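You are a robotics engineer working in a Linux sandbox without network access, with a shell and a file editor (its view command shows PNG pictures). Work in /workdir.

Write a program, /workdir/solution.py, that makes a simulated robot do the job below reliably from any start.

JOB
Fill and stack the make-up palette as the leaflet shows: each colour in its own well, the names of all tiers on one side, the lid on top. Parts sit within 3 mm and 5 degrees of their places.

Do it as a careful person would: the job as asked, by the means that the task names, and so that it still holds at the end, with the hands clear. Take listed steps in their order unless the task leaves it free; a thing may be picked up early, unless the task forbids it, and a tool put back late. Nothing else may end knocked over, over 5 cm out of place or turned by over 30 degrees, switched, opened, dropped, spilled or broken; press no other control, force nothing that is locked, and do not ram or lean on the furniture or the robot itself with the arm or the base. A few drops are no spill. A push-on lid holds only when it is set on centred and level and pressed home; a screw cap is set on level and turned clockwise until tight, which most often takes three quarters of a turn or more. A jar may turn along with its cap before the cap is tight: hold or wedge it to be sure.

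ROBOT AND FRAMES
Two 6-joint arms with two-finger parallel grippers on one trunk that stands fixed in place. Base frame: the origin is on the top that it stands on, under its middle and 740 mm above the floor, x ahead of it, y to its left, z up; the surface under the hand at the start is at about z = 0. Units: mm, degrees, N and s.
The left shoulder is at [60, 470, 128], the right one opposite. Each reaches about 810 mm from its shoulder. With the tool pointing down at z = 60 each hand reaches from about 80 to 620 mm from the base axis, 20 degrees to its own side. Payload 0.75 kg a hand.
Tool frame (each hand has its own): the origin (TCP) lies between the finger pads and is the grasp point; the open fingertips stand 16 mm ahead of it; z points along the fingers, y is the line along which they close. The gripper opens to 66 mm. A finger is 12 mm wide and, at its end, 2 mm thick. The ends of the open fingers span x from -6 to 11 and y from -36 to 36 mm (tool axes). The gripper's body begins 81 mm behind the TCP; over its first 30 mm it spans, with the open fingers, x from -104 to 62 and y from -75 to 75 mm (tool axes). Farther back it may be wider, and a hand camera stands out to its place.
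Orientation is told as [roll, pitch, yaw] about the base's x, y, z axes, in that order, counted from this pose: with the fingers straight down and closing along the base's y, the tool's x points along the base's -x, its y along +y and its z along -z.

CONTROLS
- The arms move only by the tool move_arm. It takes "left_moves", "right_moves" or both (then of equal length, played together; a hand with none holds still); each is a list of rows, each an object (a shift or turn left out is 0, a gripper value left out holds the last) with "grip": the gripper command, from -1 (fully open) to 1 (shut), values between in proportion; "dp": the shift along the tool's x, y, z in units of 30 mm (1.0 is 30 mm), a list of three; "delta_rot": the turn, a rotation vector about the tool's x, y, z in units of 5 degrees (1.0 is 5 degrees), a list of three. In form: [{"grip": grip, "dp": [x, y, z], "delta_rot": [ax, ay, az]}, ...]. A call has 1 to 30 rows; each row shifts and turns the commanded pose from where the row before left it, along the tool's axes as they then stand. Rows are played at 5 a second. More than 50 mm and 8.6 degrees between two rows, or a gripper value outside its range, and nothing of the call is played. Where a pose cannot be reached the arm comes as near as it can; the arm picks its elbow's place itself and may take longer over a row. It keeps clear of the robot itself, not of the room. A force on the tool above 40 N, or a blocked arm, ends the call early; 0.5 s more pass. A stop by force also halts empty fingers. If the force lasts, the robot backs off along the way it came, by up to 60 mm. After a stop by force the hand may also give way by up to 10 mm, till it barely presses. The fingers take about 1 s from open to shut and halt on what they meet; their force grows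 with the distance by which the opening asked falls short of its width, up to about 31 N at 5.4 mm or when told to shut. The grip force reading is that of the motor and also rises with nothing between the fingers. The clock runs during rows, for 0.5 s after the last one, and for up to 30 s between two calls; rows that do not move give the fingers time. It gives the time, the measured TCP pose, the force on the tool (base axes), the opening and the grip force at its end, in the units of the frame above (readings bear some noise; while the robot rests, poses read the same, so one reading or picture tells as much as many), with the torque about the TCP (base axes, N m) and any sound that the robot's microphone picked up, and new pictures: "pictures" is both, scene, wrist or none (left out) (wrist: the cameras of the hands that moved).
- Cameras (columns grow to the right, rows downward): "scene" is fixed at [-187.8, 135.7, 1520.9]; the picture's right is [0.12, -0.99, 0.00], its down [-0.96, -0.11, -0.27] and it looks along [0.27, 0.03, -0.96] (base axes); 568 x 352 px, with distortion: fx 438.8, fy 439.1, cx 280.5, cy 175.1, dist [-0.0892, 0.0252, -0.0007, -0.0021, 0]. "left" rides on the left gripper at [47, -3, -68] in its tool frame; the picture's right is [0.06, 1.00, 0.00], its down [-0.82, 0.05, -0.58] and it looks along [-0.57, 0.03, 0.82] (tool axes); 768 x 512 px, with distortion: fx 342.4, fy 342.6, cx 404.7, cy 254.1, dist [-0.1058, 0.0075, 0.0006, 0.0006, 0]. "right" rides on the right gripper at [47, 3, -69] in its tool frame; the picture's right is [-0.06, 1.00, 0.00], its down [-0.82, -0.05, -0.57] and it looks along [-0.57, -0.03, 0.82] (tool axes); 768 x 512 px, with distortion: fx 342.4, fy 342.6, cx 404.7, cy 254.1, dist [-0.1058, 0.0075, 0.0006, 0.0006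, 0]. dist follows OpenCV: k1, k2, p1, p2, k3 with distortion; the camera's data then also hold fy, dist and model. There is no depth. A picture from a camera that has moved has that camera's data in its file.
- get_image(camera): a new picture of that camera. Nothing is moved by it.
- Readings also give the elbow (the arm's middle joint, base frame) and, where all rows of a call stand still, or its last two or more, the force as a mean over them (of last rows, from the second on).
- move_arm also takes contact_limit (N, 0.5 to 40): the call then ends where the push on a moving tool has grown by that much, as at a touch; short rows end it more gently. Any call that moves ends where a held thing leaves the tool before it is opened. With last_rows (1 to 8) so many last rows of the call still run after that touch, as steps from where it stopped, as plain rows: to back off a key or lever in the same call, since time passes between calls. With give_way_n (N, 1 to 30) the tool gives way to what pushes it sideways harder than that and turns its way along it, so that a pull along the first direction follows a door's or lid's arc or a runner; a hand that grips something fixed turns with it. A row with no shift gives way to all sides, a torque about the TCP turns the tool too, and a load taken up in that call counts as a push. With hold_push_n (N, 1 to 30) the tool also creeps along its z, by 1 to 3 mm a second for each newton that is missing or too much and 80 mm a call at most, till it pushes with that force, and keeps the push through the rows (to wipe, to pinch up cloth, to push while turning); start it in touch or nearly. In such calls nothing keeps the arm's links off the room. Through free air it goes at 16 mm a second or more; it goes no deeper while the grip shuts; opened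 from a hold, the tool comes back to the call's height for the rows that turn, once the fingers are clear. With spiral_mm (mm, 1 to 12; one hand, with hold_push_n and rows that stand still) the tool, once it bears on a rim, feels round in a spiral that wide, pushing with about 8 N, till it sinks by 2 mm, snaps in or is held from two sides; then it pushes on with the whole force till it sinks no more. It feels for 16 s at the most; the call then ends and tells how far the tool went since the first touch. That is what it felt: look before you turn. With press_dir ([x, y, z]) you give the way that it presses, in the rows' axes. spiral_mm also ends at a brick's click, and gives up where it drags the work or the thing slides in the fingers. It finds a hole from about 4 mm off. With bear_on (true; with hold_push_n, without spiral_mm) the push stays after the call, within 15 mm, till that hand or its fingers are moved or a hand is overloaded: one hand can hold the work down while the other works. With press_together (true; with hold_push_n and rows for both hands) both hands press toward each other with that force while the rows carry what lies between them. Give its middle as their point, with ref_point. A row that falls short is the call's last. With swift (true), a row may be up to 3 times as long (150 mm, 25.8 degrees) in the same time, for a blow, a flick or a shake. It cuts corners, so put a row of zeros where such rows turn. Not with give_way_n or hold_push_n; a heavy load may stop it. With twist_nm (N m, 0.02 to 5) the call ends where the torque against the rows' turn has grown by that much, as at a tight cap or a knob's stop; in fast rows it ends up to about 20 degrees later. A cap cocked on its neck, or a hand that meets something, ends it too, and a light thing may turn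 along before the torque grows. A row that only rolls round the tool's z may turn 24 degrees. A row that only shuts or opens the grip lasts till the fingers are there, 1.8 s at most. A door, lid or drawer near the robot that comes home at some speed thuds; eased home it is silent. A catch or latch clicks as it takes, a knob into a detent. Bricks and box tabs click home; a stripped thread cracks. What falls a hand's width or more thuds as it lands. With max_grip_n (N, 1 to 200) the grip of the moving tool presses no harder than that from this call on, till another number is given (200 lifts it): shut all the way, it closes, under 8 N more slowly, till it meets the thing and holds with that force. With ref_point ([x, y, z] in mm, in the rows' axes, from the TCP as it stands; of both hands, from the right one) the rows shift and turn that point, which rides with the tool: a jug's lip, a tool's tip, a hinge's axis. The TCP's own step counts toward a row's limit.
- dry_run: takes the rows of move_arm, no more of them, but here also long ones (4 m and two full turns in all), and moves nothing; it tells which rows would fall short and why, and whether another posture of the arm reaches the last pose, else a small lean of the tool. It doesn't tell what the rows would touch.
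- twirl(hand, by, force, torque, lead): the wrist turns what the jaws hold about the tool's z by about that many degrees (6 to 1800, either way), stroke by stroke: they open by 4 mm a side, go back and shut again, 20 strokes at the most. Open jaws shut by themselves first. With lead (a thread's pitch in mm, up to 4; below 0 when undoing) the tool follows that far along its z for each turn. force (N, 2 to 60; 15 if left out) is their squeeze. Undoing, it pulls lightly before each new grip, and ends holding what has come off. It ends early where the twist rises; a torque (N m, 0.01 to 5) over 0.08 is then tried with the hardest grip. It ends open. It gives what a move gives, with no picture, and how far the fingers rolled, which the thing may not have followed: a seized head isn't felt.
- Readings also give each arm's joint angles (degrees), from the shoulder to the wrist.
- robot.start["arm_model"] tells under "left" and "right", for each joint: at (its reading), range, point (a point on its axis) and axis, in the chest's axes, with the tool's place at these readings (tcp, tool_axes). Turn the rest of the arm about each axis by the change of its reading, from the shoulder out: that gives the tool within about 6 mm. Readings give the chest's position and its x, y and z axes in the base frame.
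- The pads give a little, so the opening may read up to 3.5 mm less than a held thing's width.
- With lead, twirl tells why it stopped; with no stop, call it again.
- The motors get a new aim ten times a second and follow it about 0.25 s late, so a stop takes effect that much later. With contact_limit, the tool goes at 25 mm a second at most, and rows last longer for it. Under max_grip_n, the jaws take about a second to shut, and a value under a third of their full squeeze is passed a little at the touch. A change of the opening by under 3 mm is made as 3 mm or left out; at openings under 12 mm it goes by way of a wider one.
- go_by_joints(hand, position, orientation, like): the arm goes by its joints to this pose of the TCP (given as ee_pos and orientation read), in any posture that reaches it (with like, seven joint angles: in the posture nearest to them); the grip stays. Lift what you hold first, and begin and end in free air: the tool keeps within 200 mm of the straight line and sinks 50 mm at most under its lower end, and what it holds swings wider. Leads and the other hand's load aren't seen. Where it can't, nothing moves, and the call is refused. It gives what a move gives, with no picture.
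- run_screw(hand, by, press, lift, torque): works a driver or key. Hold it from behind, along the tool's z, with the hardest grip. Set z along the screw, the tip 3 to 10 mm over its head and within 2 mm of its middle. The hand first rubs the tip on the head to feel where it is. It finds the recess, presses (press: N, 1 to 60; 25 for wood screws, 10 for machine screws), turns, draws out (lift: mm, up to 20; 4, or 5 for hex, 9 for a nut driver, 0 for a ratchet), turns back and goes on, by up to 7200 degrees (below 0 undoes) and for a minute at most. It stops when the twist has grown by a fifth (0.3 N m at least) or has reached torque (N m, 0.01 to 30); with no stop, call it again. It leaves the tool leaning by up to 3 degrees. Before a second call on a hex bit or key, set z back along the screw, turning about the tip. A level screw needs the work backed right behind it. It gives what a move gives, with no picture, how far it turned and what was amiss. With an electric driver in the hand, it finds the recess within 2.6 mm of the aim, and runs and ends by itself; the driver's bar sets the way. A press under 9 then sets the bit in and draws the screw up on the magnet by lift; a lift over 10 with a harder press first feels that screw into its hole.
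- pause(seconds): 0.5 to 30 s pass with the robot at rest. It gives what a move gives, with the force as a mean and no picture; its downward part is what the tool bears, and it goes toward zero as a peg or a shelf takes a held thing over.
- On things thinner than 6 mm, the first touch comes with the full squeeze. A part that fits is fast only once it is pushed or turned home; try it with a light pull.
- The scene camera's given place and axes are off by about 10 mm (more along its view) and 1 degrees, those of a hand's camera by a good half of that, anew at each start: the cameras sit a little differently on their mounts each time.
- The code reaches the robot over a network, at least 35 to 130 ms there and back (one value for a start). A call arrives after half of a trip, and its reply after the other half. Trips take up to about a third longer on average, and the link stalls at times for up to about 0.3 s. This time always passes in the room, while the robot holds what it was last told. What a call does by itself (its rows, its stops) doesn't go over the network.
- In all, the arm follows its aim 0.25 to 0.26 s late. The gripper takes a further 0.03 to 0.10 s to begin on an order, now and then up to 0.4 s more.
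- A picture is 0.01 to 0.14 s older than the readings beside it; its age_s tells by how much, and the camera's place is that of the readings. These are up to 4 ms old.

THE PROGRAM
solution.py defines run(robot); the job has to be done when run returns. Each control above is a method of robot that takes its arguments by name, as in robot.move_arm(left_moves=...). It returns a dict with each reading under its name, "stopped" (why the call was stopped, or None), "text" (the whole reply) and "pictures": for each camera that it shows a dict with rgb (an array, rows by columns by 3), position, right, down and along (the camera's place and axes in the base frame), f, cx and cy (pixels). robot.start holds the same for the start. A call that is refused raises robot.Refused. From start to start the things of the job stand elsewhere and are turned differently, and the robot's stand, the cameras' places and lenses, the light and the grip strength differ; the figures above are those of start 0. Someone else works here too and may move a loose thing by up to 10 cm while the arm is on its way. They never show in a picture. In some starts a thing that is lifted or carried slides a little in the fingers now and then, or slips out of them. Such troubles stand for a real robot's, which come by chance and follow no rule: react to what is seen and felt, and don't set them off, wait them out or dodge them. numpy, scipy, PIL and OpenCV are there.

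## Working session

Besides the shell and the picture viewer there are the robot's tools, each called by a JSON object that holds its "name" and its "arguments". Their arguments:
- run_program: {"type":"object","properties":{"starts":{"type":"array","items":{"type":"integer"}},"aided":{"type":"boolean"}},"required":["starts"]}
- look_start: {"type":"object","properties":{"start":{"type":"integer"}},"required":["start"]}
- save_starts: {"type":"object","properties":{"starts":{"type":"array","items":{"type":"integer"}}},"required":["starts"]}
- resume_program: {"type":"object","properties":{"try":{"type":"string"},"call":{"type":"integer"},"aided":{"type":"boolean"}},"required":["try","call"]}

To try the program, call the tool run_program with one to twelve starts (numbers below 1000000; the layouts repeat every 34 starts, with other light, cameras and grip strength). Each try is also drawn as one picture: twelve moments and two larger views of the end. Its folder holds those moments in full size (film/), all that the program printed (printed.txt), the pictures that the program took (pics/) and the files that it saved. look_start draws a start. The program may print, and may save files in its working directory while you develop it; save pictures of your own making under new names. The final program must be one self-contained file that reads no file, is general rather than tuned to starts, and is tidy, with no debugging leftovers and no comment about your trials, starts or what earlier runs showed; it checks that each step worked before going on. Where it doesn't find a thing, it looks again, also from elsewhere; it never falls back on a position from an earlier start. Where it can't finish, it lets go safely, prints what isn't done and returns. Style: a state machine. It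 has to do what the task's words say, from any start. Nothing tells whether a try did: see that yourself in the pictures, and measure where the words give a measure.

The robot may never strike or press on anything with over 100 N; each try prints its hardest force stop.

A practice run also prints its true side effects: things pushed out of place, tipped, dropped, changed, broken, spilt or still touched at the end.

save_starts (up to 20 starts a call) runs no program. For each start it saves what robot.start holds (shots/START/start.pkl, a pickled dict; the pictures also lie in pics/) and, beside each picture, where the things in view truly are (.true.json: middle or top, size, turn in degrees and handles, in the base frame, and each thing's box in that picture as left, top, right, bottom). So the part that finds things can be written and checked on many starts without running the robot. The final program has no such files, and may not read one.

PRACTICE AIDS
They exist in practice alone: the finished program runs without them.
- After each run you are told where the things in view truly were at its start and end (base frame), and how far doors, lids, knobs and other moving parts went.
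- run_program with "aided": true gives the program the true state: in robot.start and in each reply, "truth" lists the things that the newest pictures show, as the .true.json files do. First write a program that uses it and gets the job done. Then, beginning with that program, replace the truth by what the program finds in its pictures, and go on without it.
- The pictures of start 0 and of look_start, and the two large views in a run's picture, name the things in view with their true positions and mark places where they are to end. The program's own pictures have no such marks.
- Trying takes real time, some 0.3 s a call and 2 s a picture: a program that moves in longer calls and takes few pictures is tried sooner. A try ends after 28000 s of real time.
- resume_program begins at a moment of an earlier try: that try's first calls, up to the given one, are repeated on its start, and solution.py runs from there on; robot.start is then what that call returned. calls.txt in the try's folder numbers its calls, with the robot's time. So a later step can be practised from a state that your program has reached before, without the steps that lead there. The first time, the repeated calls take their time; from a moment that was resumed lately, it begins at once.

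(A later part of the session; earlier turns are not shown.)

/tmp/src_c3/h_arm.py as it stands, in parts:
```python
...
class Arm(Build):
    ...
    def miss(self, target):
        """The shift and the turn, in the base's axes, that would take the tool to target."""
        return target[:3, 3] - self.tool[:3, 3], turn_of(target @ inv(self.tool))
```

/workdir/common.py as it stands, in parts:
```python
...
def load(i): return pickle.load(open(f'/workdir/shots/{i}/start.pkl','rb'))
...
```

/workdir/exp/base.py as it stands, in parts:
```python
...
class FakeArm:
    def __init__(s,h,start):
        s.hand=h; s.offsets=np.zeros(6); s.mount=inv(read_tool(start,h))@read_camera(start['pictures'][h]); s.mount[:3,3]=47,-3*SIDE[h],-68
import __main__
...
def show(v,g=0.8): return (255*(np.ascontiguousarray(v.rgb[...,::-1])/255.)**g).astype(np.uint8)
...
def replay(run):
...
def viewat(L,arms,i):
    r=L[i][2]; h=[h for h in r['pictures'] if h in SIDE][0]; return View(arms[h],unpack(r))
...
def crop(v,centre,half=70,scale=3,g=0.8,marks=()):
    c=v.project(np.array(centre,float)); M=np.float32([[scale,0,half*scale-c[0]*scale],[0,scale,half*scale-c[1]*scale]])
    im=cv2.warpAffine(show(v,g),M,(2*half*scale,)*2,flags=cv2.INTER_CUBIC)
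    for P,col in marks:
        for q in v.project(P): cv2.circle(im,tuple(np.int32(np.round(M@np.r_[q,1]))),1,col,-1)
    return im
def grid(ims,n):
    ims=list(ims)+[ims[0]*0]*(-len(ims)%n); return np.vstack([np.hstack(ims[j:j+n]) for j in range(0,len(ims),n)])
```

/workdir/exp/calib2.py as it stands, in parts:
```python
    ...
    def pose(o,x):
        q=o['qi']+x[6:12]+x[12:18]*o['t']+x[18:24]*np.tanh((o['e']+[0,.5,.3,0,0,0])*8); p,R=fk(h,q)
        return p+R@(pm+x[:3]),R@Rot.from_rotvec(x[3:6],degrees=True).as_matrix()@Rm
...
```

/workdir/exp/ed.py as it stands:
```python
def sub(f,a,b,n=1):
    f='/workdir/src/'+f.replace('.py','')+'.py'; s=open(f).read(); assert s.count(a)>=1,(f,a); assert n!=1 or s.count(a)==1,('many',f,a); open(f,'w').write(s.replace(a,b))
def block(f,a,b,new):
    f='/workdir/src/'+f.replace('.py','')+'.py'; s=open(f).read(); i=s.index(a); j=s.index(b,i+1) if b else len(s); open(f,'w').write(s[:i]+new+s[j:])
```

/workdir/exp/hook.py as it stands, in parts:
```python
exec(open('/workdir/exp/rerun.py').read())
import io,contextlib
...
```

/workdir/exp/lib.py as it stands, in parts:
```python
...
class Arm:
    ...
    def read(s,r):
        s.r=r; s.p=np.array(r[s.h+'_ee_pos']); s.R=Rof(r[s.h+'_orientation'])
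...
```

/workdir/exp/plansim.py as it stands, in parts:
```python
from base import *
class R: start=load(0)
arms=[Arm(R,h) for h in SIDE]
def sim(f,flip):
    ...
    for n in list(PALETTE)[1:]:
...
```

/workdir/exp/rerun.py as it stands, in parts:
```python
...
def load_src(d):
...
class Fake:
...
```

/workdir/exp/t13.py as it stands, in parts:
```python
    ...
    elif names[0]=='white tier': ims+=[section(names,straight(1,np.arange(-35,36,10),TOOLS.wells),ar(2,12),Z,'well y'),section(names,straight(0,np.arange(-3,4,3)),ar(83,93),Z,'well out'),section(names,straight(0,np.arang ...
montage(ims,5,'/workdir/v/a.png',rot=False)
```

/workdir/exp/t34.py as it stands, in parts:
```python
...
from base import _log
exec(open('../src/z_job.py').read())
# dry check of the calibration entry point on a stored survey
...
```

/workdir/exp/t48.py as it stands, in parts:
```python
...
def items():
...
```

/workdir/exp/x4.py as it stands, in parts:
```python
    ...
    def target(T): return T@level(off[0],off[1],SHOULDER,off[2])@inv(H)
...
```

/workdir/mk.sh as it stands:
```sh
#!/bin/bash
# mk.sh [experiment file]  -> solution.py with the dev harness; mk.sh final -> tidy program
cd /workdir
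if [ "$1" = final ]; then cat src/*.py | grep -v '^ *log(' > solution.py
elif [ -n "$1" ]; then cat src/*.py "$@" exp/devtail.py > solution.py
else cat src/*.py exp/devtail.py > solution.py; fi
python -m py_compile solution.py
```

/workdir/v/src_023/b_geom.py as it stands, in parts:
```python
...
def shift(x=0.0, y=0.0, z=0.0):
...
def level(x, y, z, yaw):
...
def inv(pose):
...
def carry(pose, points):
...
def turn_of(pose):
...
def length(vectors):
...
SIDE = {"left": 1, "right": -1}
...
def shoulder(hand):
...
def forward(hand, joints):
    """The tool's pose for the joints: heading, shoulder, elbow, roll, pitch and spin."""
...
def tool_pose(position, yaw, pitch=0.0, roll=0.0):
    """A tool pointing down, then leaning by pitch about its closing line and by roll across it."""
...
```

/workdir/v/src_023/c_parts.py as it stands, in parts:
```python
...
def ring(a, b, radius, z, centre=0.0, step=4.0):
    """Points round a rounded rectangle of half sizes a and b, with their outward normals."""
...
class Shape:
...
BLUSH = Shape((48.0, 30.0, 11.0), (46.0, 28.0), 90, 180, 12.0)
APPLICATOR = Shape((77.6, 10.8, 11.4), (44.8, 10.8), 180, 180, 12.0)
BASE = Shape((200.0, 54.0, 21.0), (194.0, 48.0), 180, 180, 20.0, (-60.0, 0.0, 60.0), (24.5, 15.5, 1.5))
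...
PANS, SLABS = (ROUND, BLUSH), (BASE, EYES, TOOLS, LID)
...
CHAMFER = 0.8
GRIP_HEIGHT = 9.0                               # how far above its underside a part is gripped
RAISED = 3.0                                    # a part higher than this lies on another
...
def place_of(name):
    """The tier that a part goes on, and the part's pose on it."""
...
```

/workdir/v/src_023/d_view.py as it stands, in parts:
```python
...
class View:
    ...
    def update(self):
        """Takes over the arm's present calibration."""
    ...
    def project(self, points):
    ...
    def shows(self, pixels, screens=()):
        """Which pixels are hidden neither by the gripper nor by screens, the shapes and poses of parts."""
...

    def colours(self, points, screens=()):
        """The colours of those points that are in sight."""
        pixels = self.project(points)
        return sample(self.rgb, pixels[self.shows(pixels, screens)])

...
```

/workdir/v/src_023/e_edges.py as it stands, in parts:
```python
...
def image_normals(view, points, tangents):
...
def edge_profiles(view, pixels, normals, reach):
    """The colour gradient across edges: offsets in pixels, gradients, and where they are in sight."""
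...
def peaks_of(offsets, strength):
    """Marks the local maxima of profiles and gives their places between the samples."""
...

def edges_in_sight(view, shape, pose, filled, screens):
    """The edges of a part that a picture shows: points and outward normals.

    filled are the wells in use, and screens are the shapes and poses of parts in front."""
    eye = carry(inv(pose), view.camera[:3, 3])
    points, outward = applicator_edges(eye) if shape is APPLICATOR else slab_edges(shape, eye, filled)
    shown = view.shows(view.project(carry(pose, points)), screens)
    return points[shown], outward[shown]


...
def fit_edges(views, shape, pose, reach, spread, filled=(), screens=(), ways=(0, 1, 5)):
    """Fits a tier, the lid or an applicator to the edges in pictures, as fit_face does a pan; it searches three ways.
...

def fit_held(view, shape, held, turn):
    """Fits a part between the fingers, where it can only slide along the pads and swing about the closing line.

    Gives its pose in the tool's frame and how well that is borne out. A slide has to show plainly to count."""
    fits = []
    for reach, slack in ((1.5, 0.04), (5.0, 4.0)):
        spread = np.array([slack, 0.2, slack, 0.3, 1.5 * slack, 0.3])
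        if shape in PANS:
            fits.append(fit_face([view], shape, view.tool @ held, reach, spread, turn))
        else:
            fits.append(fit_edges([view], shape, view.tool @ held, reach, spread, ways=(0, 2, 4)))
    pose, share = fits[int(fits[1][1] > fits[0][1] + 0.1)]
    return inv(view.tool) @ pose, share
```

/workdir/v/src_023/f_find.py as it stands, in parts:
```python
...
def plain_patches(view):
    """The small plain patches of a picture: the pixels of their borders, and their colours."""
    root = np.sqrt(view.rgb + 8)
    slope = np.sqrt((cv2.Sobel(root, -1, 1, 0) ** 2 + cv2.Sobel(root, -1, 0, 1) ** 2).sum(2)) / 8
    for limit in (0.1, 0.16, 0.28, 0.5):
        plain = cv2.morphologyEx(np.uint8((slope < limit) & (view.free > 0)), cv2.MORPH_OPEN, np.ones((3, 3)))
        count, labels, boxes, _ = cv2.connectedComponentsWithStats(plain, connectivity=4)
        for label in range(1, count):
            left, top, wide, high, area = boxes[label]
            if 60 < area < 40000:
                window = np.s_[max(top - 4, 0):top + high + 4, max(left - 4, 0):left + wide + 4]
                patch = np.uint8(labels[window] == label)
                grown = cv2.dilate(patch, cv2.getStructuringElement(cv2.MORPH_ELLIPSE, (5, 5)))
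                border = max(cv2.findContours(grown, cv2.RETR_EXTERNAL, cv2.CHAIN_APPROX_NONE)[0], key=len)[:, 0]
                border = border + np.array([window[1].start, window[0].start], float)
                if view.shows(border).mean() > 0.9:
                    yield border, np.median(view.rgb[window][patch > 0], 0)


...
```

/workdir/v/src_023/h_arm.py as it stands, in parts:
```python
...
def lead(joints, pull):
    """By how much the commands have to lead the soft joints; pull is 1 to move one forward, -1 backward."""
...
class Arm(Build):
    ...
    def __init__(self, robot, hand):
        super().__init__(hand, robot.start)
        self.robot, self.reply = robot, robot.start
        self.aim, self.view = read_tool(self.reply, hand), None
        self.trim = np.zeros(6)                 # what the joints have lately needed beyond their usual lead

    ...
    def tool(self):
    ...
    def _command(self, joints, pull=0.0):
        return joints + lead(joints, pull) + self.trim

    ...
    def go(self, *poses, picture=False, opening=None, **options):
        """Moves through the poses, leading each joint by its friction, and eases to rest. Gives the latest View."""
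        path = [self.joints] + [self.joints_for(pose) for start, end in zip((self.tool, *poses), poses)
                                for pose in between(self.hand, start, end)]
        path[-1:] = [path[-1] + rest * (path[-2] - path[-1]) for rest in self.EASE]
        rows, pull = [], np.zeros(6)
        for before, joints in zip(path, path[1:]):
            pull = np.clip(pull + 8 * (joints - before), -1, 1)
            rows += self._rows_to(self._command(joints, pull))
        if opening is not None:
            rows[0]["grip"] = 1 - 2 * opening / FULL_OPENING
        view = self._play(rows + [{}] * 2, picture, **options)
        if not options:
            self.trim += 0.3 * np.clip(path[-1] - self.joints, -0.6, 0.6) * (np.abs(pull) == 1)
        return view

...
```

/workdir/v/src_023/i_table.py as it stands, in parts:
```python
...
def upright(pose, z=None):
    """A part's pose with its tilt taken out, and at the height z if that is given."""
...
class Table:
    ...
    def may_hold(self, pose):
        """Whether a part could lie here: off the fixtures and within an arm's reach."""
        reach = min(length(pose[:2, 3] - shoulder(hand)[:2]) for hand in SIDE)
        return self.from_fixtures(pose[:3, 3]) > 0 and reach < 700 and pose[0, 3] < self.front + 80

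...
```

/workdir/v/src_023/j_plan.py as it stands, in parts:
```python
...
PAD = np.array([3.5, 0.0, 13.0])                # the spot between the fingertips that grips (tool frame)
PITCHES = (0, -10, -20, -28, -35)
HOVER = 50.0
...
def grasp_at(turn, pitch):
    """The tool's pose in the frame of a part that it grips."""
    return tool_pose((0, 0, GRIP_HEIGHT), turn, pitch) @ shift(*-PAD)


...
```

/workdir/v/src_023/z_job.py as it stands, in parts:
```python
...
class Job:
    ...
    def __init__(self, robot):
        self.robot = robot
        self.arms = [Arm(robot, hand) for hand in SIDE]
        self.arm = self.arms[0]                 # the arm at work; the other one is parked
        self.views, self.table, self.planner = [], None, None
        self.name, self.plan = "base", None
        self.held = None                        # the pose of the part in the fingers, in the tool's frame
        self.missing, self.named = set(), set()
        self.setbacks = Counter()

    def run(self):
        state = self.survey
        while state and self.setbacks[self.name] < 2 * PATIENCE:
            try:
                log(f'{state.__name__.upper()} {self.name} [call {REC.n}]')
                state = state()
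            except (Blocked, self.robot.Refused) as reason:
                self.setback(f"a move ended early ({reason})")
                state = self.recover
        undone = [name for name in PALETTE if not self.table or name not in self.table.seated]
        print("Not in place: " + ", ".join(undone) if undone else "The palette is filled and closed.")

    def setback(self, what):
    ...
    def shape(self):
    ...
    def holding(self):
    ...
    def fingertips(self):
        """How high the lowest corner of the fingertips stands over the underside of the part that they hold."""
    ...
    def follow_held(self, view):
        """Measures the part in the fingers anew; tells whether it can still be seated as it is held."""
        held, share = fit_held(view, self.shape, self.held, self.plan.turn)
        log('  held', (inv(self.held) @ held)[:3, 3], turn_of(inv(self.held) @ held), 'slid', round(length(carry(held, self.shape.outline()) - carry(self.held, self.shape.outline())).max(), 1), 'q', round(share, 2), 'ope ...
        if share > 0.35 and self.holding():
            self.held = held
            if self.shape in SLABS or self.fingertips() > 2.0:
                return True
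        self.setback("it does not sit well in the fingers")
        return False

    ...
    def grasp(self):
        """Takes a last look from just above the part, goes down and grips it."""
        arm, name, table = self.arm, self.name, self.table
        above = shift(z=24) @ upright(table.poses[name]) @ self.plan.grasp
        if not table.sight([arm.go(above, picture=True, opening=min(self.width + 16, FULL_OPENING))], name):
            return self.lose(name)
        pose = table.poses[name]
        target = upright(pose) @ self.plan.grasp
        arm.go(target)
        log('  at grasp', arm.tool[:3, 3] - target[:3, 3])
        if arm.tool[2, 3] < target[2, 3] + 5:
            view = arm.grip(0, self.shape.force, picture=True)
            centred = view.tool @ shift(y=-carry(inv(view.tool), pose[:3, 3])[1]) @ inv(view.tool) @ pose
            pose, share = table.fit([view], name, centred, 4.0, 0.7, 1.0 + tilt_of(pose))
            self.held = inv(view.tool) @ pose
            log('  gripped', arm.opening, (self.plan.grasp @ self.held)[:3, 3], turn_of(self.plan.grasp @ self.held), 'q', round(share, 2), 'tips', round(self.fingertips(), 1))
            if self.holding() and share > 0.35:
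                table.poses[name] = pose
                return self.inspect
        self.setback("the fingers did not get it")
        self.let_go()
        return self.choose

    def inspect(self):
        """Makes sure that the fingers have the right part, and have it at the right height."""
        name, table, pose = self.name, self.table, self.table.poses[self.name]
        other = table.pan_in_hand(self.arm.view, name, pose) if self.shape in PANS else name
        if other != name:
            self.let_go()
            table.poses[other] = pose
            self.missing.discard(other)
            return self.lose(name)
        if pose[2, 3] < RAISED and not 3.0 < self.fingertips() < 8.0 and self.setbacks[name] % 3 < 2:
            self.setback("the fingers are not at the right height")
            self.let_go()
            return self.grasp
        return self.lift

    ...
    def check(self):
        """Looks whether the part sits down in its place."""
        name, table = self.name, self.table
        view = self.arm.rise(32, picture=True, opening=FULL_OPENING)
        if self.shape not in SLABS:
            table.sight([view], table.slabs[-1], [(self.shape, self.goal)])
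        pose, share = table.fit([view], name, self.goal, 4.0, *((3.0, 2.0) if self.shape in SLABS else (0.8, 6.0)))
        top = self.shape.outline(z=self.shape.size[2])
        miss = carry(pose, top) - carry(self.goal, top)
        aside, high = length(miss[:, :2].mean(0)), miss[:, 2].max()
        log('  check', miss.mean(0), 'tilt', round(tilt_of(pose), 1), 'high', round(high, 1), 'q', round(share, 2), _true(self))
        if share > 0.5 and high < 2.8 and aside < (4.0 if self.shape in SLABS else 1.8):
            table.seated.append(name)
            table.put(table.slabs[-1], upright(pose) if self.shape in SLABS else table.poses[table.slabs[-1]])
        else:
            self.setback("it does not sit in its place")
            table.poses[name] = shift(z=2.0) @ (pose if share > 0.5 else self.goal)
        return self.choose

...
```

```bash
cd /workdir && cat > /tmp/g.py <<'E'
exec(open('/workdir/exp/rerun.py').read())
import io,contextlib,os,shutil
src=sys.argv[1]
shutil.rmtree('/tmp/s'+sys.argv[2],ignore_errors=True); shutil.copytree(src,'/tmp/s'+sys.argv[2]); src='/tmp/s'+sys.argv[2]
t=open(src+'/h_arm.py').read().replace("        if not options:\n","        GO.append(dict(n=REC.n,hand=self.hand,start=path[0],want=path[-1],got=self.joints,pull=pull,trim=self.trim.copy(),opt=bool(options),state=STATE[0]))\n        if not options:\n"); open(src+'/h_arm.py','w').write(t)
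t=open(src+'/z_job.py').read().replace("                state = state()","                STATE[0]=state.__name__; state = state()"); open(src+'/z_job.py','w').write(t)
for run in sys.argv[2:]:
    G=load_src(src); R=Fake(run); G['REC']=R; G['GO']=[]; G['STATE']=['']
    with contextlib.redirect_stdout(io.StringIO()):
        try: G['Job'](R).run()
        except Done as e: print(e,file=sys.stderr)
    pickle.dump(G['GO'],open(f'/workdir/v/go_{run}.pkl','wb'))
E
cp /tmp/g.py exp/hookgo.py; export OMP_NUM_THREADS=1; (timeout 560 python3 /tmp/g.py v/src_023 023_start15 023_start16 023_start17 & timeout 560 python3 /tmp/g.py v/src_023 023_start18 023_start19 023_start20; wait); python3 - <<'E'
import pickle,numpy as np
np.set_printoptions(precision=2,suppress=True,linewidth=200)
for run,lo,hi in (('16',221,236),('15',44,57),('20',43,52)):
    for g in pickle.load(open(f'/workdir/v/go_023_start{run}.pkl','rb')):
        if lo<=g['n']<=hi: print(g['n'],g['hand'][0],g['state'][:5],'move',(g['want']-g['start'])[[0,1,2,4]],'pull',g['pull'][[1,2,4]],'err',(g['got']-g['want'])[[0,1,2,4]],'trim',g['trim'][[1,2,4]],g['want'][[1,2]].round())
    print()
E
```

```text
222 l appro move [ -8.23  41.1  -58.45   1.5 ] pull [-1.  1. -1.] err [-0.05 -1.01 -0.53  0.42] trim [-0.03 -0.07  0.03] [52. 39.]
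223 l grasp move [ 0.08  1.68  4.28 -4.78] pull [ 1.  1. -1.] err [ 0.09  0.21  0.42 -0.39] trim [ 0.15  0.09 -0.1 ] [53. 42.]
224 l grasp move [-0.1   0.8   2.23 -3.22] pull [ 1.  1. -1.] err [ 0.05  0.23  0.3  -0.22] trim [ 0.09 -0.03  0.02] [54. 45.]
227 l inspe move [ 0.   -0.64 -1.27  1.89] pull [-1. -1.  1.] err [ 0.06 -0.09 -0.41  0.34] trim [ 0.02 -0.12  0.09] [54. 44.]
228 l grasp move [ 0.01 -0.4  -1.43  1.73] pull [-1. -1.  1.] err [ 0.01 -0.44  0.45 -0.26] trim [ 0.05  0.   -0.01] [53. 42.]
229 l grasp move [-0.02  1.59  2.09 -3.38] pull [ 1.  1. -1.] err [-0.01  0.06  0.61 -0.47] trim [ 0.18 -0.13  0.06] [54. 45.]
232 l inspe move [ 0.   -0.66 -1.24  1.87] pull [-1. -1.  1.] err [ 0.07 -0.03 -0.34  0.14] trim [ 0.16 -0.31  0.2 ] [53. 44.]
233 l grasp move [ 0.   -0.44 -1.72  2.21] pull [-1. -1.  1.] err [ 0.02  0.36 -0.79  0.63] trim [ 0.17 -0.21  0.16] [53. 42.]
234 l grasp move [-0.08  0.76  3.36 -4.3 ] pull [ 1.  1. -1.] err [ 0.05  0.43 -0.03 -0.15] trim [ 0.06 -0.03 -0.02] [54. 45.]
236 l lift move [ 0.   -1.31 -3.25  4.5 ] pull [-1. -1.  1.] err [ 0.02 -0.31  0.22 -0.03] trim [-0.06 -0.03  0.03] [53. 42.]

45 l appro move [ -7.38  24.93 -40.56  18.04] pull [-1.  1. -1.] err [ 0.03 -0.09 -0.2  -0.05] trim [-0.01  0.03 -0.13] [41. 58.]
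46 l grasp move [-0.05  1.38  2.94 -3.99] pull [ 1.  1. -1.] err [-0.01 -0.01  0.49 -0.39] trim [ 0.02  0.09 -0.12] [42. 61.]
47 l grasp move [ 0.    1.45  1.55 -3.08] pull [ 1.  1. -1.] err [-0.    0.19  0.19 -0.41] trim [ 0.02 -0.06 -0.  ] [43. 63.]
50 l inspe move [-0.   -0.84 -1.01  1.85] pull [-1. -1.  1.] err [ 0.02 -0.53  0.37 -0.24] trim [-0.03 -0.12  0.12] [43. 62.]
51 l grasp move [-0.01 -0.39 -1.42  2.33] pull [-1. -1.  1.] err [ 0.01 -0.23  0.11 -0.1 ] trim [ 0.13 -0.23  0.19] [42. 61.]
52 l grasp move [ 0.01  1.85  1.74 -3.37] pull [ 1.  1. -1.] err [-0.01  0.1   0.35 -0.28] trim [ 0.2  -0.26  0.22] [43. 63.]
55 l inspe move [-0.   -0.84 -1.01  1.85] pull [-1. -1.  1.] err [ 0.02 -0.01 -0.56  0.57] trim [ 0.17 -0.37  0.3 ] [43. 62.]
56 l grasp move [-0.01 -0.76 -0.74  1.23] pull [-1. -1.  1.] err [ 0.02  0.2  -0.54  0.53] trim [ 0.17 -0.2   0.13] [42. 61.]
57 l grasp move [ 0.01  1.36  2.45 -4.  ] pull [ 1.  1. -1.] err [-0.01  0.23  0.1  -0.17] trim [ 0.11 -0.04 -0.03] [43. 63.]

43 l appro move [ 91.   -45.88  22.93  24.4 ] pull [ 1. -1.  1.] err [ 0.02 -0.16 -0.03  0.15] trim [-0.11 -0.01  0.04] [-19. 103.]
44 r appro move [ 62.45  73.36 -71.47  -1.45] pull [ 1. -1.  1.] err [-0.18  0.58 -1.01  0.55] trim [-0.08 -0.22  0.3 ] [55. 32.]
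45 r grasp move [ 0.17 -0.73  6.28 -5.6 ] pull [-1.  1. -1.] err [ 0.04 -0.01 -0.34  0.02] trim [-0.25 -0.04  0.13] [55. 37.]
46 r grasp move [-0.    0.66  3.69 -3.95] pull [ 1.  1. -1.] err [ 0.02 -0.2   1.31 -0.97] trim [-0.25  0.07  0.13] [55. 41.]
49 r inspe move [-0.01 -0.5  -1.53  2.  ] pull [-1. -1.  1.] err [ 0.    0.07 -0.89  0.62] trim [-0.19 -0.11  0.31] [55. 40.]
50 r grasp move [-0.02 -0.47 -1.4   1.88] pull [-1. -1.  1.] err [ 0.05 -0.04 -0.12 -0.04] trim [-0.21  0.07  0.13] [54. 38.]
51 r grasp move [-0.03  0.74  3.34 -3.8 ] pull [ 1.  1. -1.] err [ 0.01  0.45 -0.63  0.11] trim [-0.2   0.1   0.14] [55. 41.]
```

```bash
cd /workdir && cat > /tmp/a.py <<'E'
exec(open('/workdir/exp/base.py').read())
D=[pickle.load(open(f,'rb')) for f in sorted(glob.glob('/workdir/v/go_023*.pkl'))]
def J(g): return np.array([(forward(g['hand'],g['want']+d)[:3,3]-forward(g['hand'],g['want'])[:3,3])/1e-3 for d in np.eye(6)*1e-3])
for G in D:
    for k,g in enumerate(G):
        g['J']=J(g); g['raw']=g['got']-g['want']-g['trim']; g['final']=g['state']=='grasp' and k>0 and G[k-1]['state']=='grasp'
        g['reach']=length(forward(g['hand'],g['want'])[:2,3]-shoulder(g['hand'])[:2])
F=[g for G in D for g in G if g['final']]
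for lo,hi in ((0,400),(400,500),(500,580),(580,800)):
    S=[g for g in F if lo<g['reach']<=hi]; z=np.array([(g['got']-g['want'])@g['J'][:,2] for g in S]); zr=np.array([g['raw']@g['J'][:,2] for g in S])
    print(lo,hi,len(S),'z',z.mean().round(2),z.std().round(2),'raw',zr.mean().round(2),zr.std().round(2),'raw joints',np.mean([g['raw'] for g in S],0)[[1,2,4]],np.std([g['raw'] for g in S],0)[[1,2,4]])
for ma,mb in ((0,0),(.3,0),(.15,0),(.15,.15),(.1,.1),(.1,.2),(0,.2),(.05,.1),(.2,.2)):
    E=[];A=[]
    for G in D:
        a={h:np.zeros(6) for h in SIDE}; b={h:np.zeros(6) for h in SIDE}
        for g in G:
            h=g['hand']; e=g['raw']+a[h]+b[h]*g['pull']
            if g['final']: E.append(e@g['J'])
            if g['state']=='lower' and not g['opt']: A.append(e@g['J'])
            if not g['opt']:
                m=np.clip(e,-.6,.6)*(abs(g['pull'])==1); a[h]=a[h]-ma*m; b[h]=b[h]-mb*m*g['pull']
    E=np.array(E);A=np.array(A); print(ma,mb,'grasp z',E[:,2].mean().round(2),E[:,2].std().round(2),np.percentile(E[:,2],[0,3,97,100]),'xy',np.sqrt((E[:,:2]**2).sum(1).mean()).round(2),'lower xy',np.sqrt((A[:,:2]**2).sum(1).mean()).round(2))
E
python3 /tmp/a.py
```

```text
0 400 41 z -0.16 0.62 raw -0.62 0.49 raw joints [ 0.12  0.   -0.1 ] [0.14 0.15 0.2 ]
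400 500 35 z -0.64 0.58 raw -1.29 0.63 raw joints [ 0.05  0.19 -0.21] [0.15 0.24 0.21]
500 580 37 z -0.97 1.31 raw -1.89 1.23 raw joints [ 0.12  0.14 -0.15] [0.22 0.41 0.32]
580 800 11 z -1.72 1.95 raw -2.23 1.46 raw joints [ 0.17  0.06 -0.03] [0.2  0.39 0.34]
0 0 grasp z -1.33 1.08 [-7.   -3.8   0.02  1.18] xy 0.9 lower xy 0.94
0.3 0 grasp z -0.68 1.13 [-4.74 -3.39  0.95  2.32] xy 0.84 lower xy 0.87
0.15 0 grasp z -0.72 1.06 [-4.8  -3.25  0.74  2.07] xy 0.87 lower xy 0.86
0.15 0.15 grasp z -0.05 0.88 [-3.49 -1.9   1.28  2.7 ] xy 0.83 lower xy 0.83
0.1 0.1 grasp z -0.07 0.89 [-4.03 -2.05  1.28  2.49] xy 0.84 lower xy 0.81
0.1 0.2 grasp z -0.04 0.87 [-3.6  -1.83  1.32  2.68] xy 0.83 lower xy 0.86
0 0.2 grasp z -0.45 0.97 [-5.81 -2.56  0.96  2.16] xy 0.86 lower xy 0.94
0.05 0.1 grasp z -0.1 0.91 [-4.62 -1.94  1.2   2.31] xy 0.84 lower xy 0.83
0.2 0.2 grasp z -0.04 0.88 [-3.06 -1.82  1.4   2.82] xy 0.83 lower xy 0.85
```

```bash
cd /workdir && grep -h -B1 "does not sit in its place" runs/023*/out.txt | grep check | cut -c1-130; grep -A1 "^CHECK .* applicator" runs/023*/out.txt | grep check | cut -c11-130; cat > /tmp/c.py <<'E'
exec(open('/workdir/exp/base.py').read())
import re
D=[]
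for run in ('023_start15','023_start16','023_start18','023_start19','023_start20'):
    L,arms=replay(run); T=open(f'/workdir/runs/{run}/out.txt').read()
    for m in re.finditer(r'GRASP (\w+ applicator) \[call (\d+)\]\n  sight \w+ applicator \[(.*?)\] (\S+) .*\n  at grasp',T):
        i=int(m[2]); p=level(*np.array(m[3].split(),float),float(m[4]))
        if p[2,3]<3:
            for k in (i+1,i+3):
                if L[k][2].get('pictures'): v=viewat(L,arms,k); v.arm=None; D.append((v,p,k-i))
    print([t['size'] for t in L[i+1][2]['truth'] if 'applic' in t['name']])
pickle.dump(D,open('/workdir/v/app.pkl','wb')); print(len(D))
ims=[]
for v,p,k in D[0:12:2]:
    p,q=fit_edges([v],APPLICATOR,upright(p,0.0),3,(3,3,.3,.01,.01,3)); pts,_=edges_in_sight(v,APPLICATOR,p,(),())
    c=crop(v,carry(p,[0,0,6]),125,4,0.6,[(carry(p,pts),(0,255,0))]); ims.append(c[:,375:625])
cv2.imwrite('/workdir/v/a.png',np.hstack(ims))
E
timeout 550 python3 /tmp/c.py
```

```text
  check [ 0.52  1.76 -0.95] tilt 1.5 high -0.6 q 1.0 TRUE [-0.8 -0.   0. ] yaw -45 tilt 0
  check [ 0.19 -0.19  1.14] tilt 13.8 high 4.3 q 0.86 TRUE [0.8 0.  0. ] yaw -82 tilt 10
  check [ 0.26 -2.54  0.25] tilt 8.0 high 5.6 q 0.62 TRUE?
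  check [-0.11  1.86  0.18] tilt 6.8 high 4.8 q 0.6 TRUE?
  check [ 1.34 -1.68  0.06] tilt 3.9 high 2.6 q 0.71 TRUE?
[[80.0, 12.0, 10.0], [80.0, 12.0, 10.0]]
[[80.0, 12.0, 10.0]]
[]
[]
[[80.0, 12.0, 10.0]]
26
```

View /workdir/v/a.png

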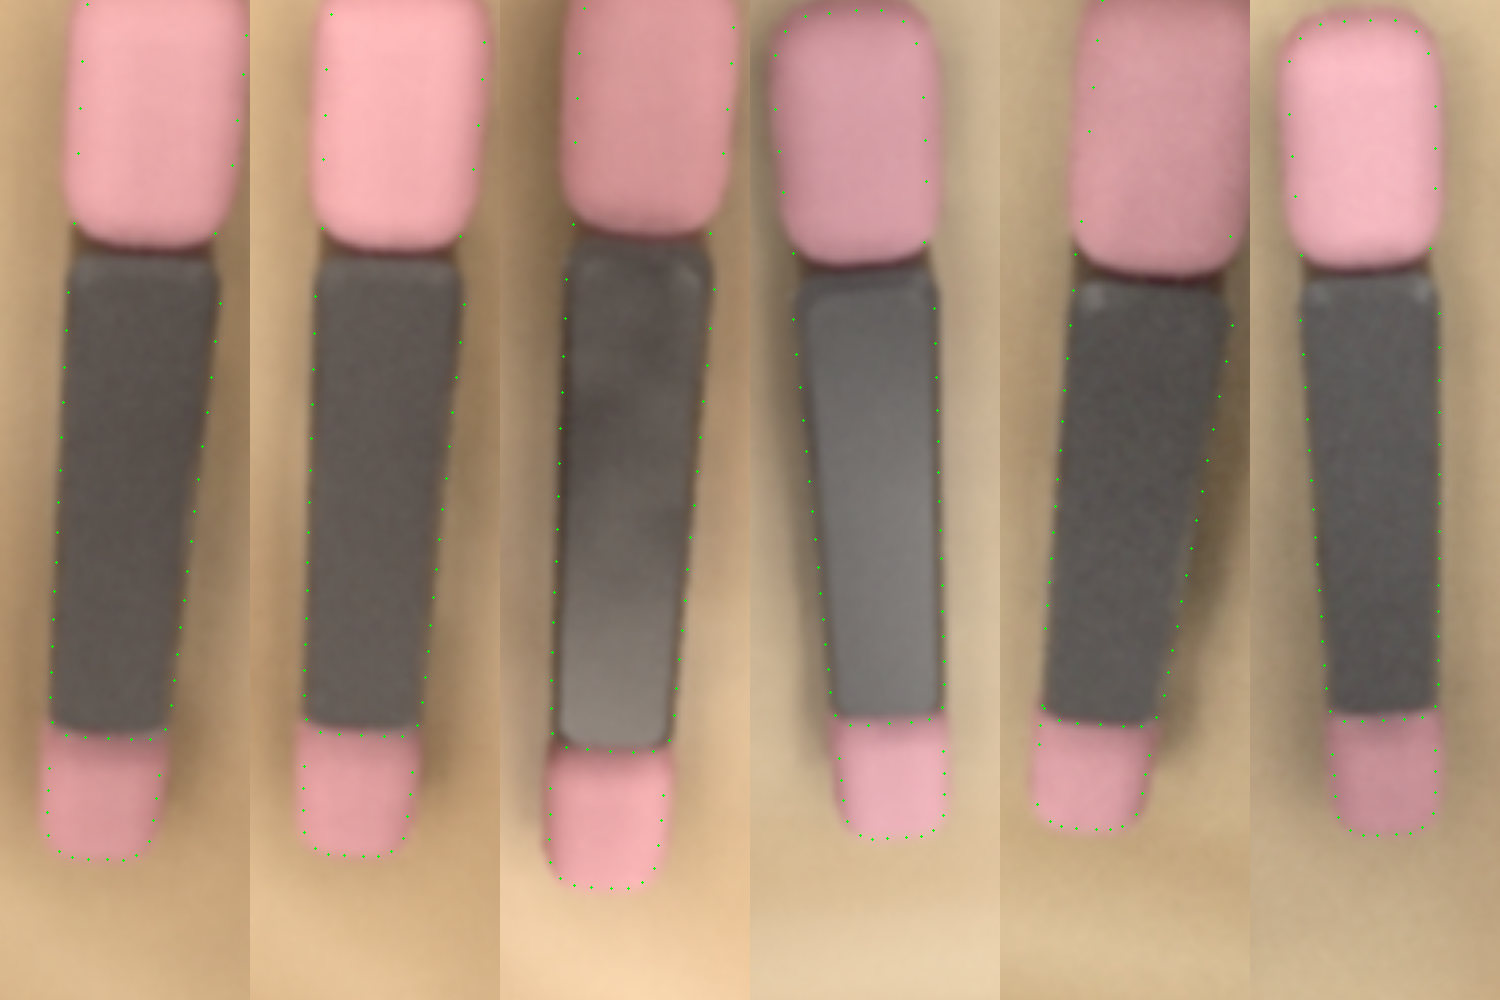

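```bash
cd /workdir && cat > /tmp/c.py <<'E'
exec(open('/workdir/exp/base.py').read())
D=pickle.load(open('/workdir/v/app.pkl','rb'))
P=dict(hl=23.,hw=5.5,hh=5.,hr=2.,tl=8.,tw=6.,th=5.,tr=3.5)
def parts(eye):
    def outline(a,b,c,radius,centre=0.0):
        points,normals=ring(a,b,radius,5.0,centre,step=1.5)
        lean=((eye-points)*normals).sum(1,keepdims=True)/(eye[2]-5.0)
        rounding=radius*((normals-lean*[0,0,1])/np.hypot(1,lean)-normals)
        return points+rounding-np.sign(lean)*[0,0,c-radius],normals,lean[:,0]
    out=[]
    h,n,lean=outline(P['hl'],P['hw'],P['hh'],P['hr']); 
    out.append(('hside',h,n,np.abs(n[:,0])<0.5)); out.append(('hend',h,n,(np.abs(n[:,0])>=0.5)&(lean<-0.1)))
    for s in (-1,1):
        t,n,lean=outline(P['tl'],P['tw'],P['th'],P['tr'],s*(40-P['tl']))
        inner=n[:,0]*s<-0.3
        out+= [('tside',t,n,(np.abs(n[:,0])<=0.3)&(np.abs(t[:,0])>27)),('tend',t,n,n[:,0]*s>0.3),('tin',t,n,inner&(lean<0.1))]
    return out
def applicator_edges(eye):
    o=parts(eye); return np.vstack([p[k] for _,p,n,k in o]),np.vstack([n[k] for _,p,n,k in o])
def report():
    R={}; Q=[]
    for j,(v,p,k) in enumerate(D):
        p,q=fit_edges([v],APPLICATOR,upright(p,0.0),1.5,(3,3,.5,.01,.01,3)); Q.append((q,p[2,3])); D[j]=(v,p,k)
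        eye=carry(inv(p),v.camera[:3,3])
        for lab,pts,n,keep in parts(eye):
            pts,n=pts[keep],n[keep]
            if not len(pts): continue
            near=np.sign(pts[:,0].mean())==np.sign(eye[0])
            px,nn=image_normals(v,carry(p,pts),np.cross([0,0,1],n)@p[:3,:3].T)
            sc=((v.project(carry(p,pts+0.1*n))-px)*nn).sum(1)*10
            off,g,sh=edge_profiles(v,px,nn,5); st,pl=peaks_of(off,length(g)*sh); st=st*np.exp(-.5*(pl/3)**2)
            d=pl[np.arange(len(pl)),st.argmax(1)]/sc; ok=(st.max(1)>.1)&v.shows(px)
            R.setdefault(lab+(' near' if near else ' far')*(lab!='hside'),[]).extend(d[ok])
    print(P,np.mean(Q,0)); print('  ',{k:(round(float(np.median(x)),2),round(float(np.subtract(*np.percentile(x,[75,25]))),2)) for k,x in R.items() if len(x)})
for ch in ({},):
    P.update(ch); report(); report()
def score():
    return np.mean([fit_edges([v],APPLICATOR,upright(p,0.0),1.0,(3,3,.5,.01,.01,3))[1] for v,p,k in D])
best=score()
for it in range(2):
    for k in P:
        for d in (0.3,-0.3):
            while True:
                P[k]=round(P[k]+d,2); s=score() if P['hr']<=min(P['hh'],P['hw']) and P['tr']<=P['th'] else 0
                if s>best+1e-3: best=s
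                else: P[k]=round(P[k]-d,2); break
    report()
E
timeout 570 python3 /tmp/c.py
```

```text
{'hl': 23.0, 'hw': 5.5, 'hh': 5.0, 'hr': 2.0, 'tl': 8.0, 'tw': 6.0, 'th': 5.0, 'tr': 3.5} [ 0.59 -0.29]
   {'hside': (0.13, 0.21), 'hend far': (-0.37, 0.61), 'tside far': (-0.11, 0.3), 'tend far': (-0.15, 0.48), 'tside near': (-0.11, 0.19), 'tend near': (-0.08, 0.29), 'tin near': (0.54, 0.5)}
{'hl': 23.0, 'hw': 5.5, 'hh': 5.0, 'hr': 2.0, 'tl': 8.0, 'tw': 6.0, 'th': 5.0, 'tr': 3.5} [ 0.61 -0.29]
   {'hside': (0.11, 0.21), 'hend far': (-0.39, 0.71), 'tside far': (-0.1, 0.3), 'tend far': (-0.17, 0.51), 'tside near': (-0.12, 0.18), 'tend near': (-0.07, 0.29), 'tin near': (0.47, 0.52)}
{'hl': 22.1, 'hw': 5.5, 'hh': 4.7, 'hr': 2.0, 'tl': 8.6, 'tw': 5.7, 'th': 4.7, 'tr': 3.2} [0.71 0.07]
   {'hside': (0.13, 0.17), 'hend far': (0.51, 0.48), 'tside far': (0.11, 0.34), 'tend far': (-0.15, 0.29), 'tside near': (0.12, 0.21), 'tend near': (-0.06, 0.3), 'tin near': (0.1, 0.34)}
{'hl': 22.7, 'hw': 5.5, 'hh': 4.7, 'hr': 2.0, 'tl': 8.6, 'tw': 5.7, 'th': 4.7, 'tr': 3.2} [0.74 0.04]
   {'hside': (0.13, 0.17), 'hend far': (0.18, 0.39), 'tside far': (0.14, 0.32), 'tend far': (0.03, 0.36), 'tside near': (0.12, 0.2), 'tend near': (-0.06, 0.31), 'tin near': (0.22, 0.34)}
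```

```bash
cd /workdir && cat > /tmp/e.py <<'E'
import sys; sys.path.insert(0,'/workdir/exp')
from ed import *
sub('c_parts','APPLICATOR = Shape((77.6, 10.8, 11.4), (44.8, 10.8), 180, 180, 12.0)','APPLICATOR = Shape((80.0, 11.7, 10.0), (45.6, 11.2), 180, 180, 12.0)')
sub('c_parts','GRIP_HEIGHT = 9.0 ','GRIP_HEIGHT = 8.3 ')
block('e_edges','def applicator_edges(','def edges_in_sight','''def applicator_edges(eye):
    """The outline of an applicator's handle and of its two tips as seen from eye."""
    def outline(a, b, radius, centre=0.0):
        points, normals = ring(a, b, radius, middle, centre, step=1.5)
        lean = ((eye - points) * normals).sum(1, keepdims=True) / (eye[2] - middle)
        rounding = radius * ((normals - lean * [0, 0, 1]) / np.hypot(1, lean) - normals)
        points = points + rounding - np.sign(lean) * [0, 0, middle - 0.2 - radius]
        clear = (lean[:, 0] < 0) | (np.abs(normals[:, 0]) < 0.3) | (normals[:, 0] * centre > 0)
        clear &= np.abs(points[:, 0]) > 27 if centre * eye[0] < 0 else True
        return points[clear], normals[clear]

    a, b, middle = np.array(APPLICATOR.size) / 2
    edges = [outline(*np.array(APPLICATOR.face) / 2, 2.0)] + [outline(8.7, b, 3.2, side * (a - 8.7)) for side in (-1, 1)]
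    return [np.vstack(arrays) for arrays in zip(*edges)]


''')
sub('d_view','''    def colours(self''','''    def slopes(self):
        """How steeply the colour changes at each pixel."""
        root = np.sqrt(self.rgb + 8)
        return np.sqrt((cv2.Sobel(root, -1, 1, 0) ** 2 + cv2.Sobel(root, -1, 0, 1) ** 2).sum(2)) / 8

    def colours(self''')
sub('f_find','''    root = np.sqrt(view.rgb + 8)
    slope = np.sqrt((cv2.Sobel(root, -1, 1, 0) ** 2 + cv2.Sobel(root, -1, 0, 1) ** 2).sum(2)) / 8
''','''    slope = view.slopes()
''')
sub('e_edges','def fit_held(','''def looks_shifted(before, view, shape, held):
    """Whether the part between the fingers looks shifted against an earlier picture of it."""
    area = np.zeros(view.free.shape, np.uint8)
    top = view.project(carry(view.tool @ held, shape.outline(0.3, shape.size[2])))
    rows, columns = np.nonzero(cv2.fillConvexPoly(area, cv2.convexHull(np.int32(top)), 1) * view.free)
    old, new = np.sqrt(before.slopes()[rows, columns]), np.sqrt(view.slopes())
    likeness = {down: np.corrcoef(old, new[(rows + down) % len(new), columns])[0, 1] for down in range(-12, 13)}
    return likeness[0] < max(0.45, max(likeness.values()) - 0.1)


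def fit_held(''')
block('z_job','''        held, share = fit_held(''','''        self.setback("it does not sit well''','''        share = 1.0
        if looks_shifted(self.gripped, view, self.shape, self.held):
            held, share = fit_held(view, self.shape, self.held, self.plan.turn)
            log('  held', (inv(self.held) @ held)[:3, 3], turn_of(inv(self.held) @ held), 'slid', round(length(carry(held, self.shape.outline()) - carry(self.held, self.shape.outline())).max(), 1), 'q', round(share, 2), 'opening', self.arm.opening)
            if share > 0.35:
                self.held, self.gripped = held, view
        if share > 0.35 and self.holding() and (self.shape in SLABS or self.fingertips() > 1.5):
            return True
''')
sub('z_job','''        self.missing, self.named = set(), set()''','''        self.gripped = None                     # the picture that shows it so
        self.missing, self.named = set(), set()''')
sub('z_job','''            self.held = inv(view.tool) @ pose
''','''            self.held, self.gripped = inv(view.tool) @ pose, view
''')
sub('z_job','''        arm.go(target)
''','''        arm.go(target)
        for _ in range(2):
            if abs(arm.tool[2, 3] - target[2, 3]) > 1.8:
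                arm.go(shift(z=0.25 * (arm.tool[2, 3] - target[2, 3])) @ target)
''')
sub('z_job','not 3.0 < self.fingertips() < 8.0 and','not 2.5 < self.fingertips() < min(self.shape.size[2] - 3, 10) and')
sub('z_job','((3.0, 2.0) if self.shape in SLABS else (0.8, 6.0))','((3.0, 2.0) if self.shape in SLABS else (0.8, 6.0 if self.shape in PANS else 2.0))')
sub('z_job','aside < (4.0 if self.shape in SLABS else 1.8)','aside < (4.0 if self.shape in SLABS else 2.4)')
sub('h_arm','''self.trim = np.zeros(6)                 # what the joints have lately needed beyond their usual lead''','''self.trim = np.zeros((2, 6))            # the sag and the friction that the joints have lately had beyond the usual''')
sub('h_arm','lead(joints, pull) + self.trim','lead(joints, pull) + self.trim[0] + pull * self.trim[1]')
sub('h_arm','''            self.trim += 0.3 * np.clip(path[-1] - self.joints, -0.6, 0.6) * (np.abs(pull) == 1)''','''            miss = np.clip(path[-1] - self.joints, -0.6, 0.6) * (np.abs(pull) == 1)
            self.trim += 0.16 * np.array([miss, miss * pull])''')
sub('j_plan','PITCHES = (0, -10, -20, -28, -35)','PITCHES = (0, -10, 10, -20, 20, -28, 28, -35, 35)')
sub('j_plan','tool_pose((0, 0, GRIP_HEIGHT), turn, pitch)','tool_pose((0, 0, GRIP_HEIGHT + abs(pitch) / 30), turn, pitch)')
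sub('i_table','reach < 700 and pose[0, 3] < self.front + 80','reach < 730 and pose[0, 3] < self.front + 120')
E
python3 /tmp/e.py; ./mk.sh; cat > /tmp/c.py <<'E'
exec(open('/workdir/exp/base.py').read())
import re
log=lambda *a:None
for run in ('023_start15','023_start16','023_start18','023_start19','023_start20'):
    L,arms=replay(run); T=open(f'/workdir/runs/{run}/out.txt').read()
    for m in re.finditer(r'CHECK (\w+ applicator) \[call (\d+)\]\n  sight white tier \[(.*?)\] (\S+) .*\n  check (.*)',T):
        i=int(m[2])+1; tier=level(*np.array(m[3].split(),float),float(m[4])); v=viewat(L,arms,i); goal=tier@place_of(m[1])[1]
        out=[]
        for tilt in (6,2):
            p,q=fit_edges([v],APPLICATOR,goal,4.0,(4,4,.8,tilt,tilt,4)); d=inv(goal)@p; top=APPLICATOR.outline(z=10); miss=carry(d,top)-top
            out.append(f'{miss.mean(0).round(1)} {turn_of(d).round(0)} high {miss[:,2].max():.1f} q {q:.2f}')
        print(run[4:],i,m[1][:3],*out,'|',m[5][m[5].index('TRUE'):])
E
timeout 500 python3 /tmp/c.py; cd exp; timeout 300 python3 plansim.py ../v/table_0*.pkl ../v/table1[012].pkl ../v/table[67].pkl
```

```text
start15 387 fir [ 0.8 -0.3  0.3] [-1.  2.  1.] high 1.4 q 0.73 [ 0.8 -0.3  0.4] [-0.  1.  1.] high 1.1 q 0.73 | TRUE [-0.1  0.3  0. ] yaw -180 tilt 0
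start15 405 sec [ 0.2 -0.3 -0.2] [1. 0. 0.] high 0.1 q 0.71 [ 0.3 -0.3 -0.1] [0. 0. 0.] high 0.2 q 0.70 | TRUE [-0.9 -0.2  0. ] yaw -1 tilt 0
start16 343 fir [ 1.2  1.  -0.1] [-0. -0. -0.] high 0.1 q 0.70 [ 1.3  1.  -0.1] [-0. -0. -1.] high 0.0 q 0.69 | TRUE?
start16 359 sec [0.3 0.  0. ] [1. 0. 2.] high 0.3 q 0.77 [ 0.3  0.  -0. ] [0. 0. 2.] high 0.2 q 0.75 | TRUE [-94.1  -0.3   0. ] yaw 0 tilt 0
start18 306 fir [2.4 0.1 0.1] [-1. -7. -0.] high 5.3 q 0.74 [ 4.  -0.   0.4] [-0. -1. -0.] high 1.0 q 0.54 | TRUE?
start18 324 fir [0.2 1.1 0.1] [-5.  1.  0.] high 1.1 q 0.69 [0.1 0.9 0.1] [-0.  0.  0.] high 0.3 q 0.66 | TRUE?
start18 338 sec [ 0.5 -0.4 -0.3] [-1. -1. -1.] high 0.3 q 0.73 [ 0.6 -0.4 -0.3] [-0. -1. -1.] high 0.1 q 0.74 | TRUE?
start19 339 fir [-4.5  0.3 -0. ] [-2.  1. -0.] high 0.8 q 0.50 [-4.4  0.1  0. ] [-0.  1. -0.] high 0.6 q 0.53 | TRUE?
start19 355 fir [ 0.3 -0.5 -0.5] [-2. -2. -0.] high 0.8 q 0.74 [ 0.4 -0.6 -0.3] [-0. -1. -0.] high 0.3 q 0.72 | TRUE?
start19 372 sec [0.8 0.8 0. ] [ 0.  1. -1.] high 0.9 q 0.72 [0.7 0.8 0.2] [ 0.  1. -1.] high 0.8 q 0.72 | TRUE?
start19 387 sec [ 0.2  0.7 -0.6] [ 1. -1.  0.] high 0.2 q 0.74 [ 0.1  0.8 -0.4] [ 0. -1.  0.] high 0.2 q 0.72 | TRUE?
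start20 316 fir [-0.8 -0.   0.2] [-1. -3. -1.] high 2.0 q 0.78 [-0.6 -0.1  0.4] [-0. -1. -1.] high 1.3 q 0.76 | TRUE [329. 298. -64.] yaw -54 tilt 0
start20 329 sec [-0.7 -0.5  0.2] [ 1. -0. -0.] high 0.5 q 0.83 [-0.8 -0.4  0.2] [ 0. -0. -0.] high 0.4 q 0.83 | TRUE [-1.  0.  0.] yaw 0 tilt 0
_022_start13 [145. 227.] 114 t 4 [teal tier relay 0 6] [first applicator relay 0 6] [second applicator relay 20 11] [lid relay 0 6]
_022_start14 [333. -57.] 91 t 3 <first applicator safety before pink tier 3 [120.   0.]>
_022_start3 [223. 118.] 175 t 6 yellow pan r35 15; silver pan r-20 5; [white tier relay 0 6] first applicator l20 10; [second applicator relay 0 6] [lid relay 0 6]
_022_start8 [284.  31.] 85 t 3
_023_start15 [322.  87.] 94 t 5 [red pan relay 0 6] [brown pan relay 10 7] [black pan relay 0 6] white tier r20 5; [second applicator relay 0 6]
_023_start16 [311.  83.] 85 t 4 [black pan relay 0 6] [second applicator relay 0 6]
_023_start17 [277.  88.] 7 t 4 white tier r-20 8; first applicator r-20 6; [second applicator relay 0 7] [lid relay 0 6]
_023_start18 [317. 170.] 91 t 4 [blue pan relay 0 6] [lid relay 0 6]
_023_start19 [291. -66.] 84 t 4 pink blush l20 5; [cream pan relay 0 6]
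_023_start20 [275.  -1.] 90 t 3
10 [209. -40.] 6 t 4 second applicator r0 7;
11 [334.  54.] 86 t 3 pink blush r20 6; second applicator r28 9;
12 [363.  53.] 90 t 3 red pan l-20 5; [second applicator relay -10 10]
6 [193. -57.] 48 t 3 beige blush l20 6;
7 [324. -33.] 88 t 3 beige blush r10 6; <first applicator safety before pink tier 3 [120.   0.]> cream pan l-20 5;
```

```bash
cd /workdir && sed -n '/LIFT first applicator \[call 33/,/CHOOSE/p' runs/023_start19/out.txt | cut -c1-150 | head -18; cat > /tmp/c.py <<'E'
exec(open('/workdir/exp/base.py').read())
ims=[]
for run,ids in (('023_start19',(332,334,339)),('023_start18',(299,301,306))):
    L,arms=replay(run)
    for i in ids:
        while not L[i][2].get('pictures'): i+=1
        v=viewat(L,arms,i); ims.append(show(v,0.8)[30:450,170:640])
cv2.imwrite('/workdir/v/a.png',grid(ims,3))
E
timeout 500 python3 /tmp/c.py
```

```text
(no output)
```

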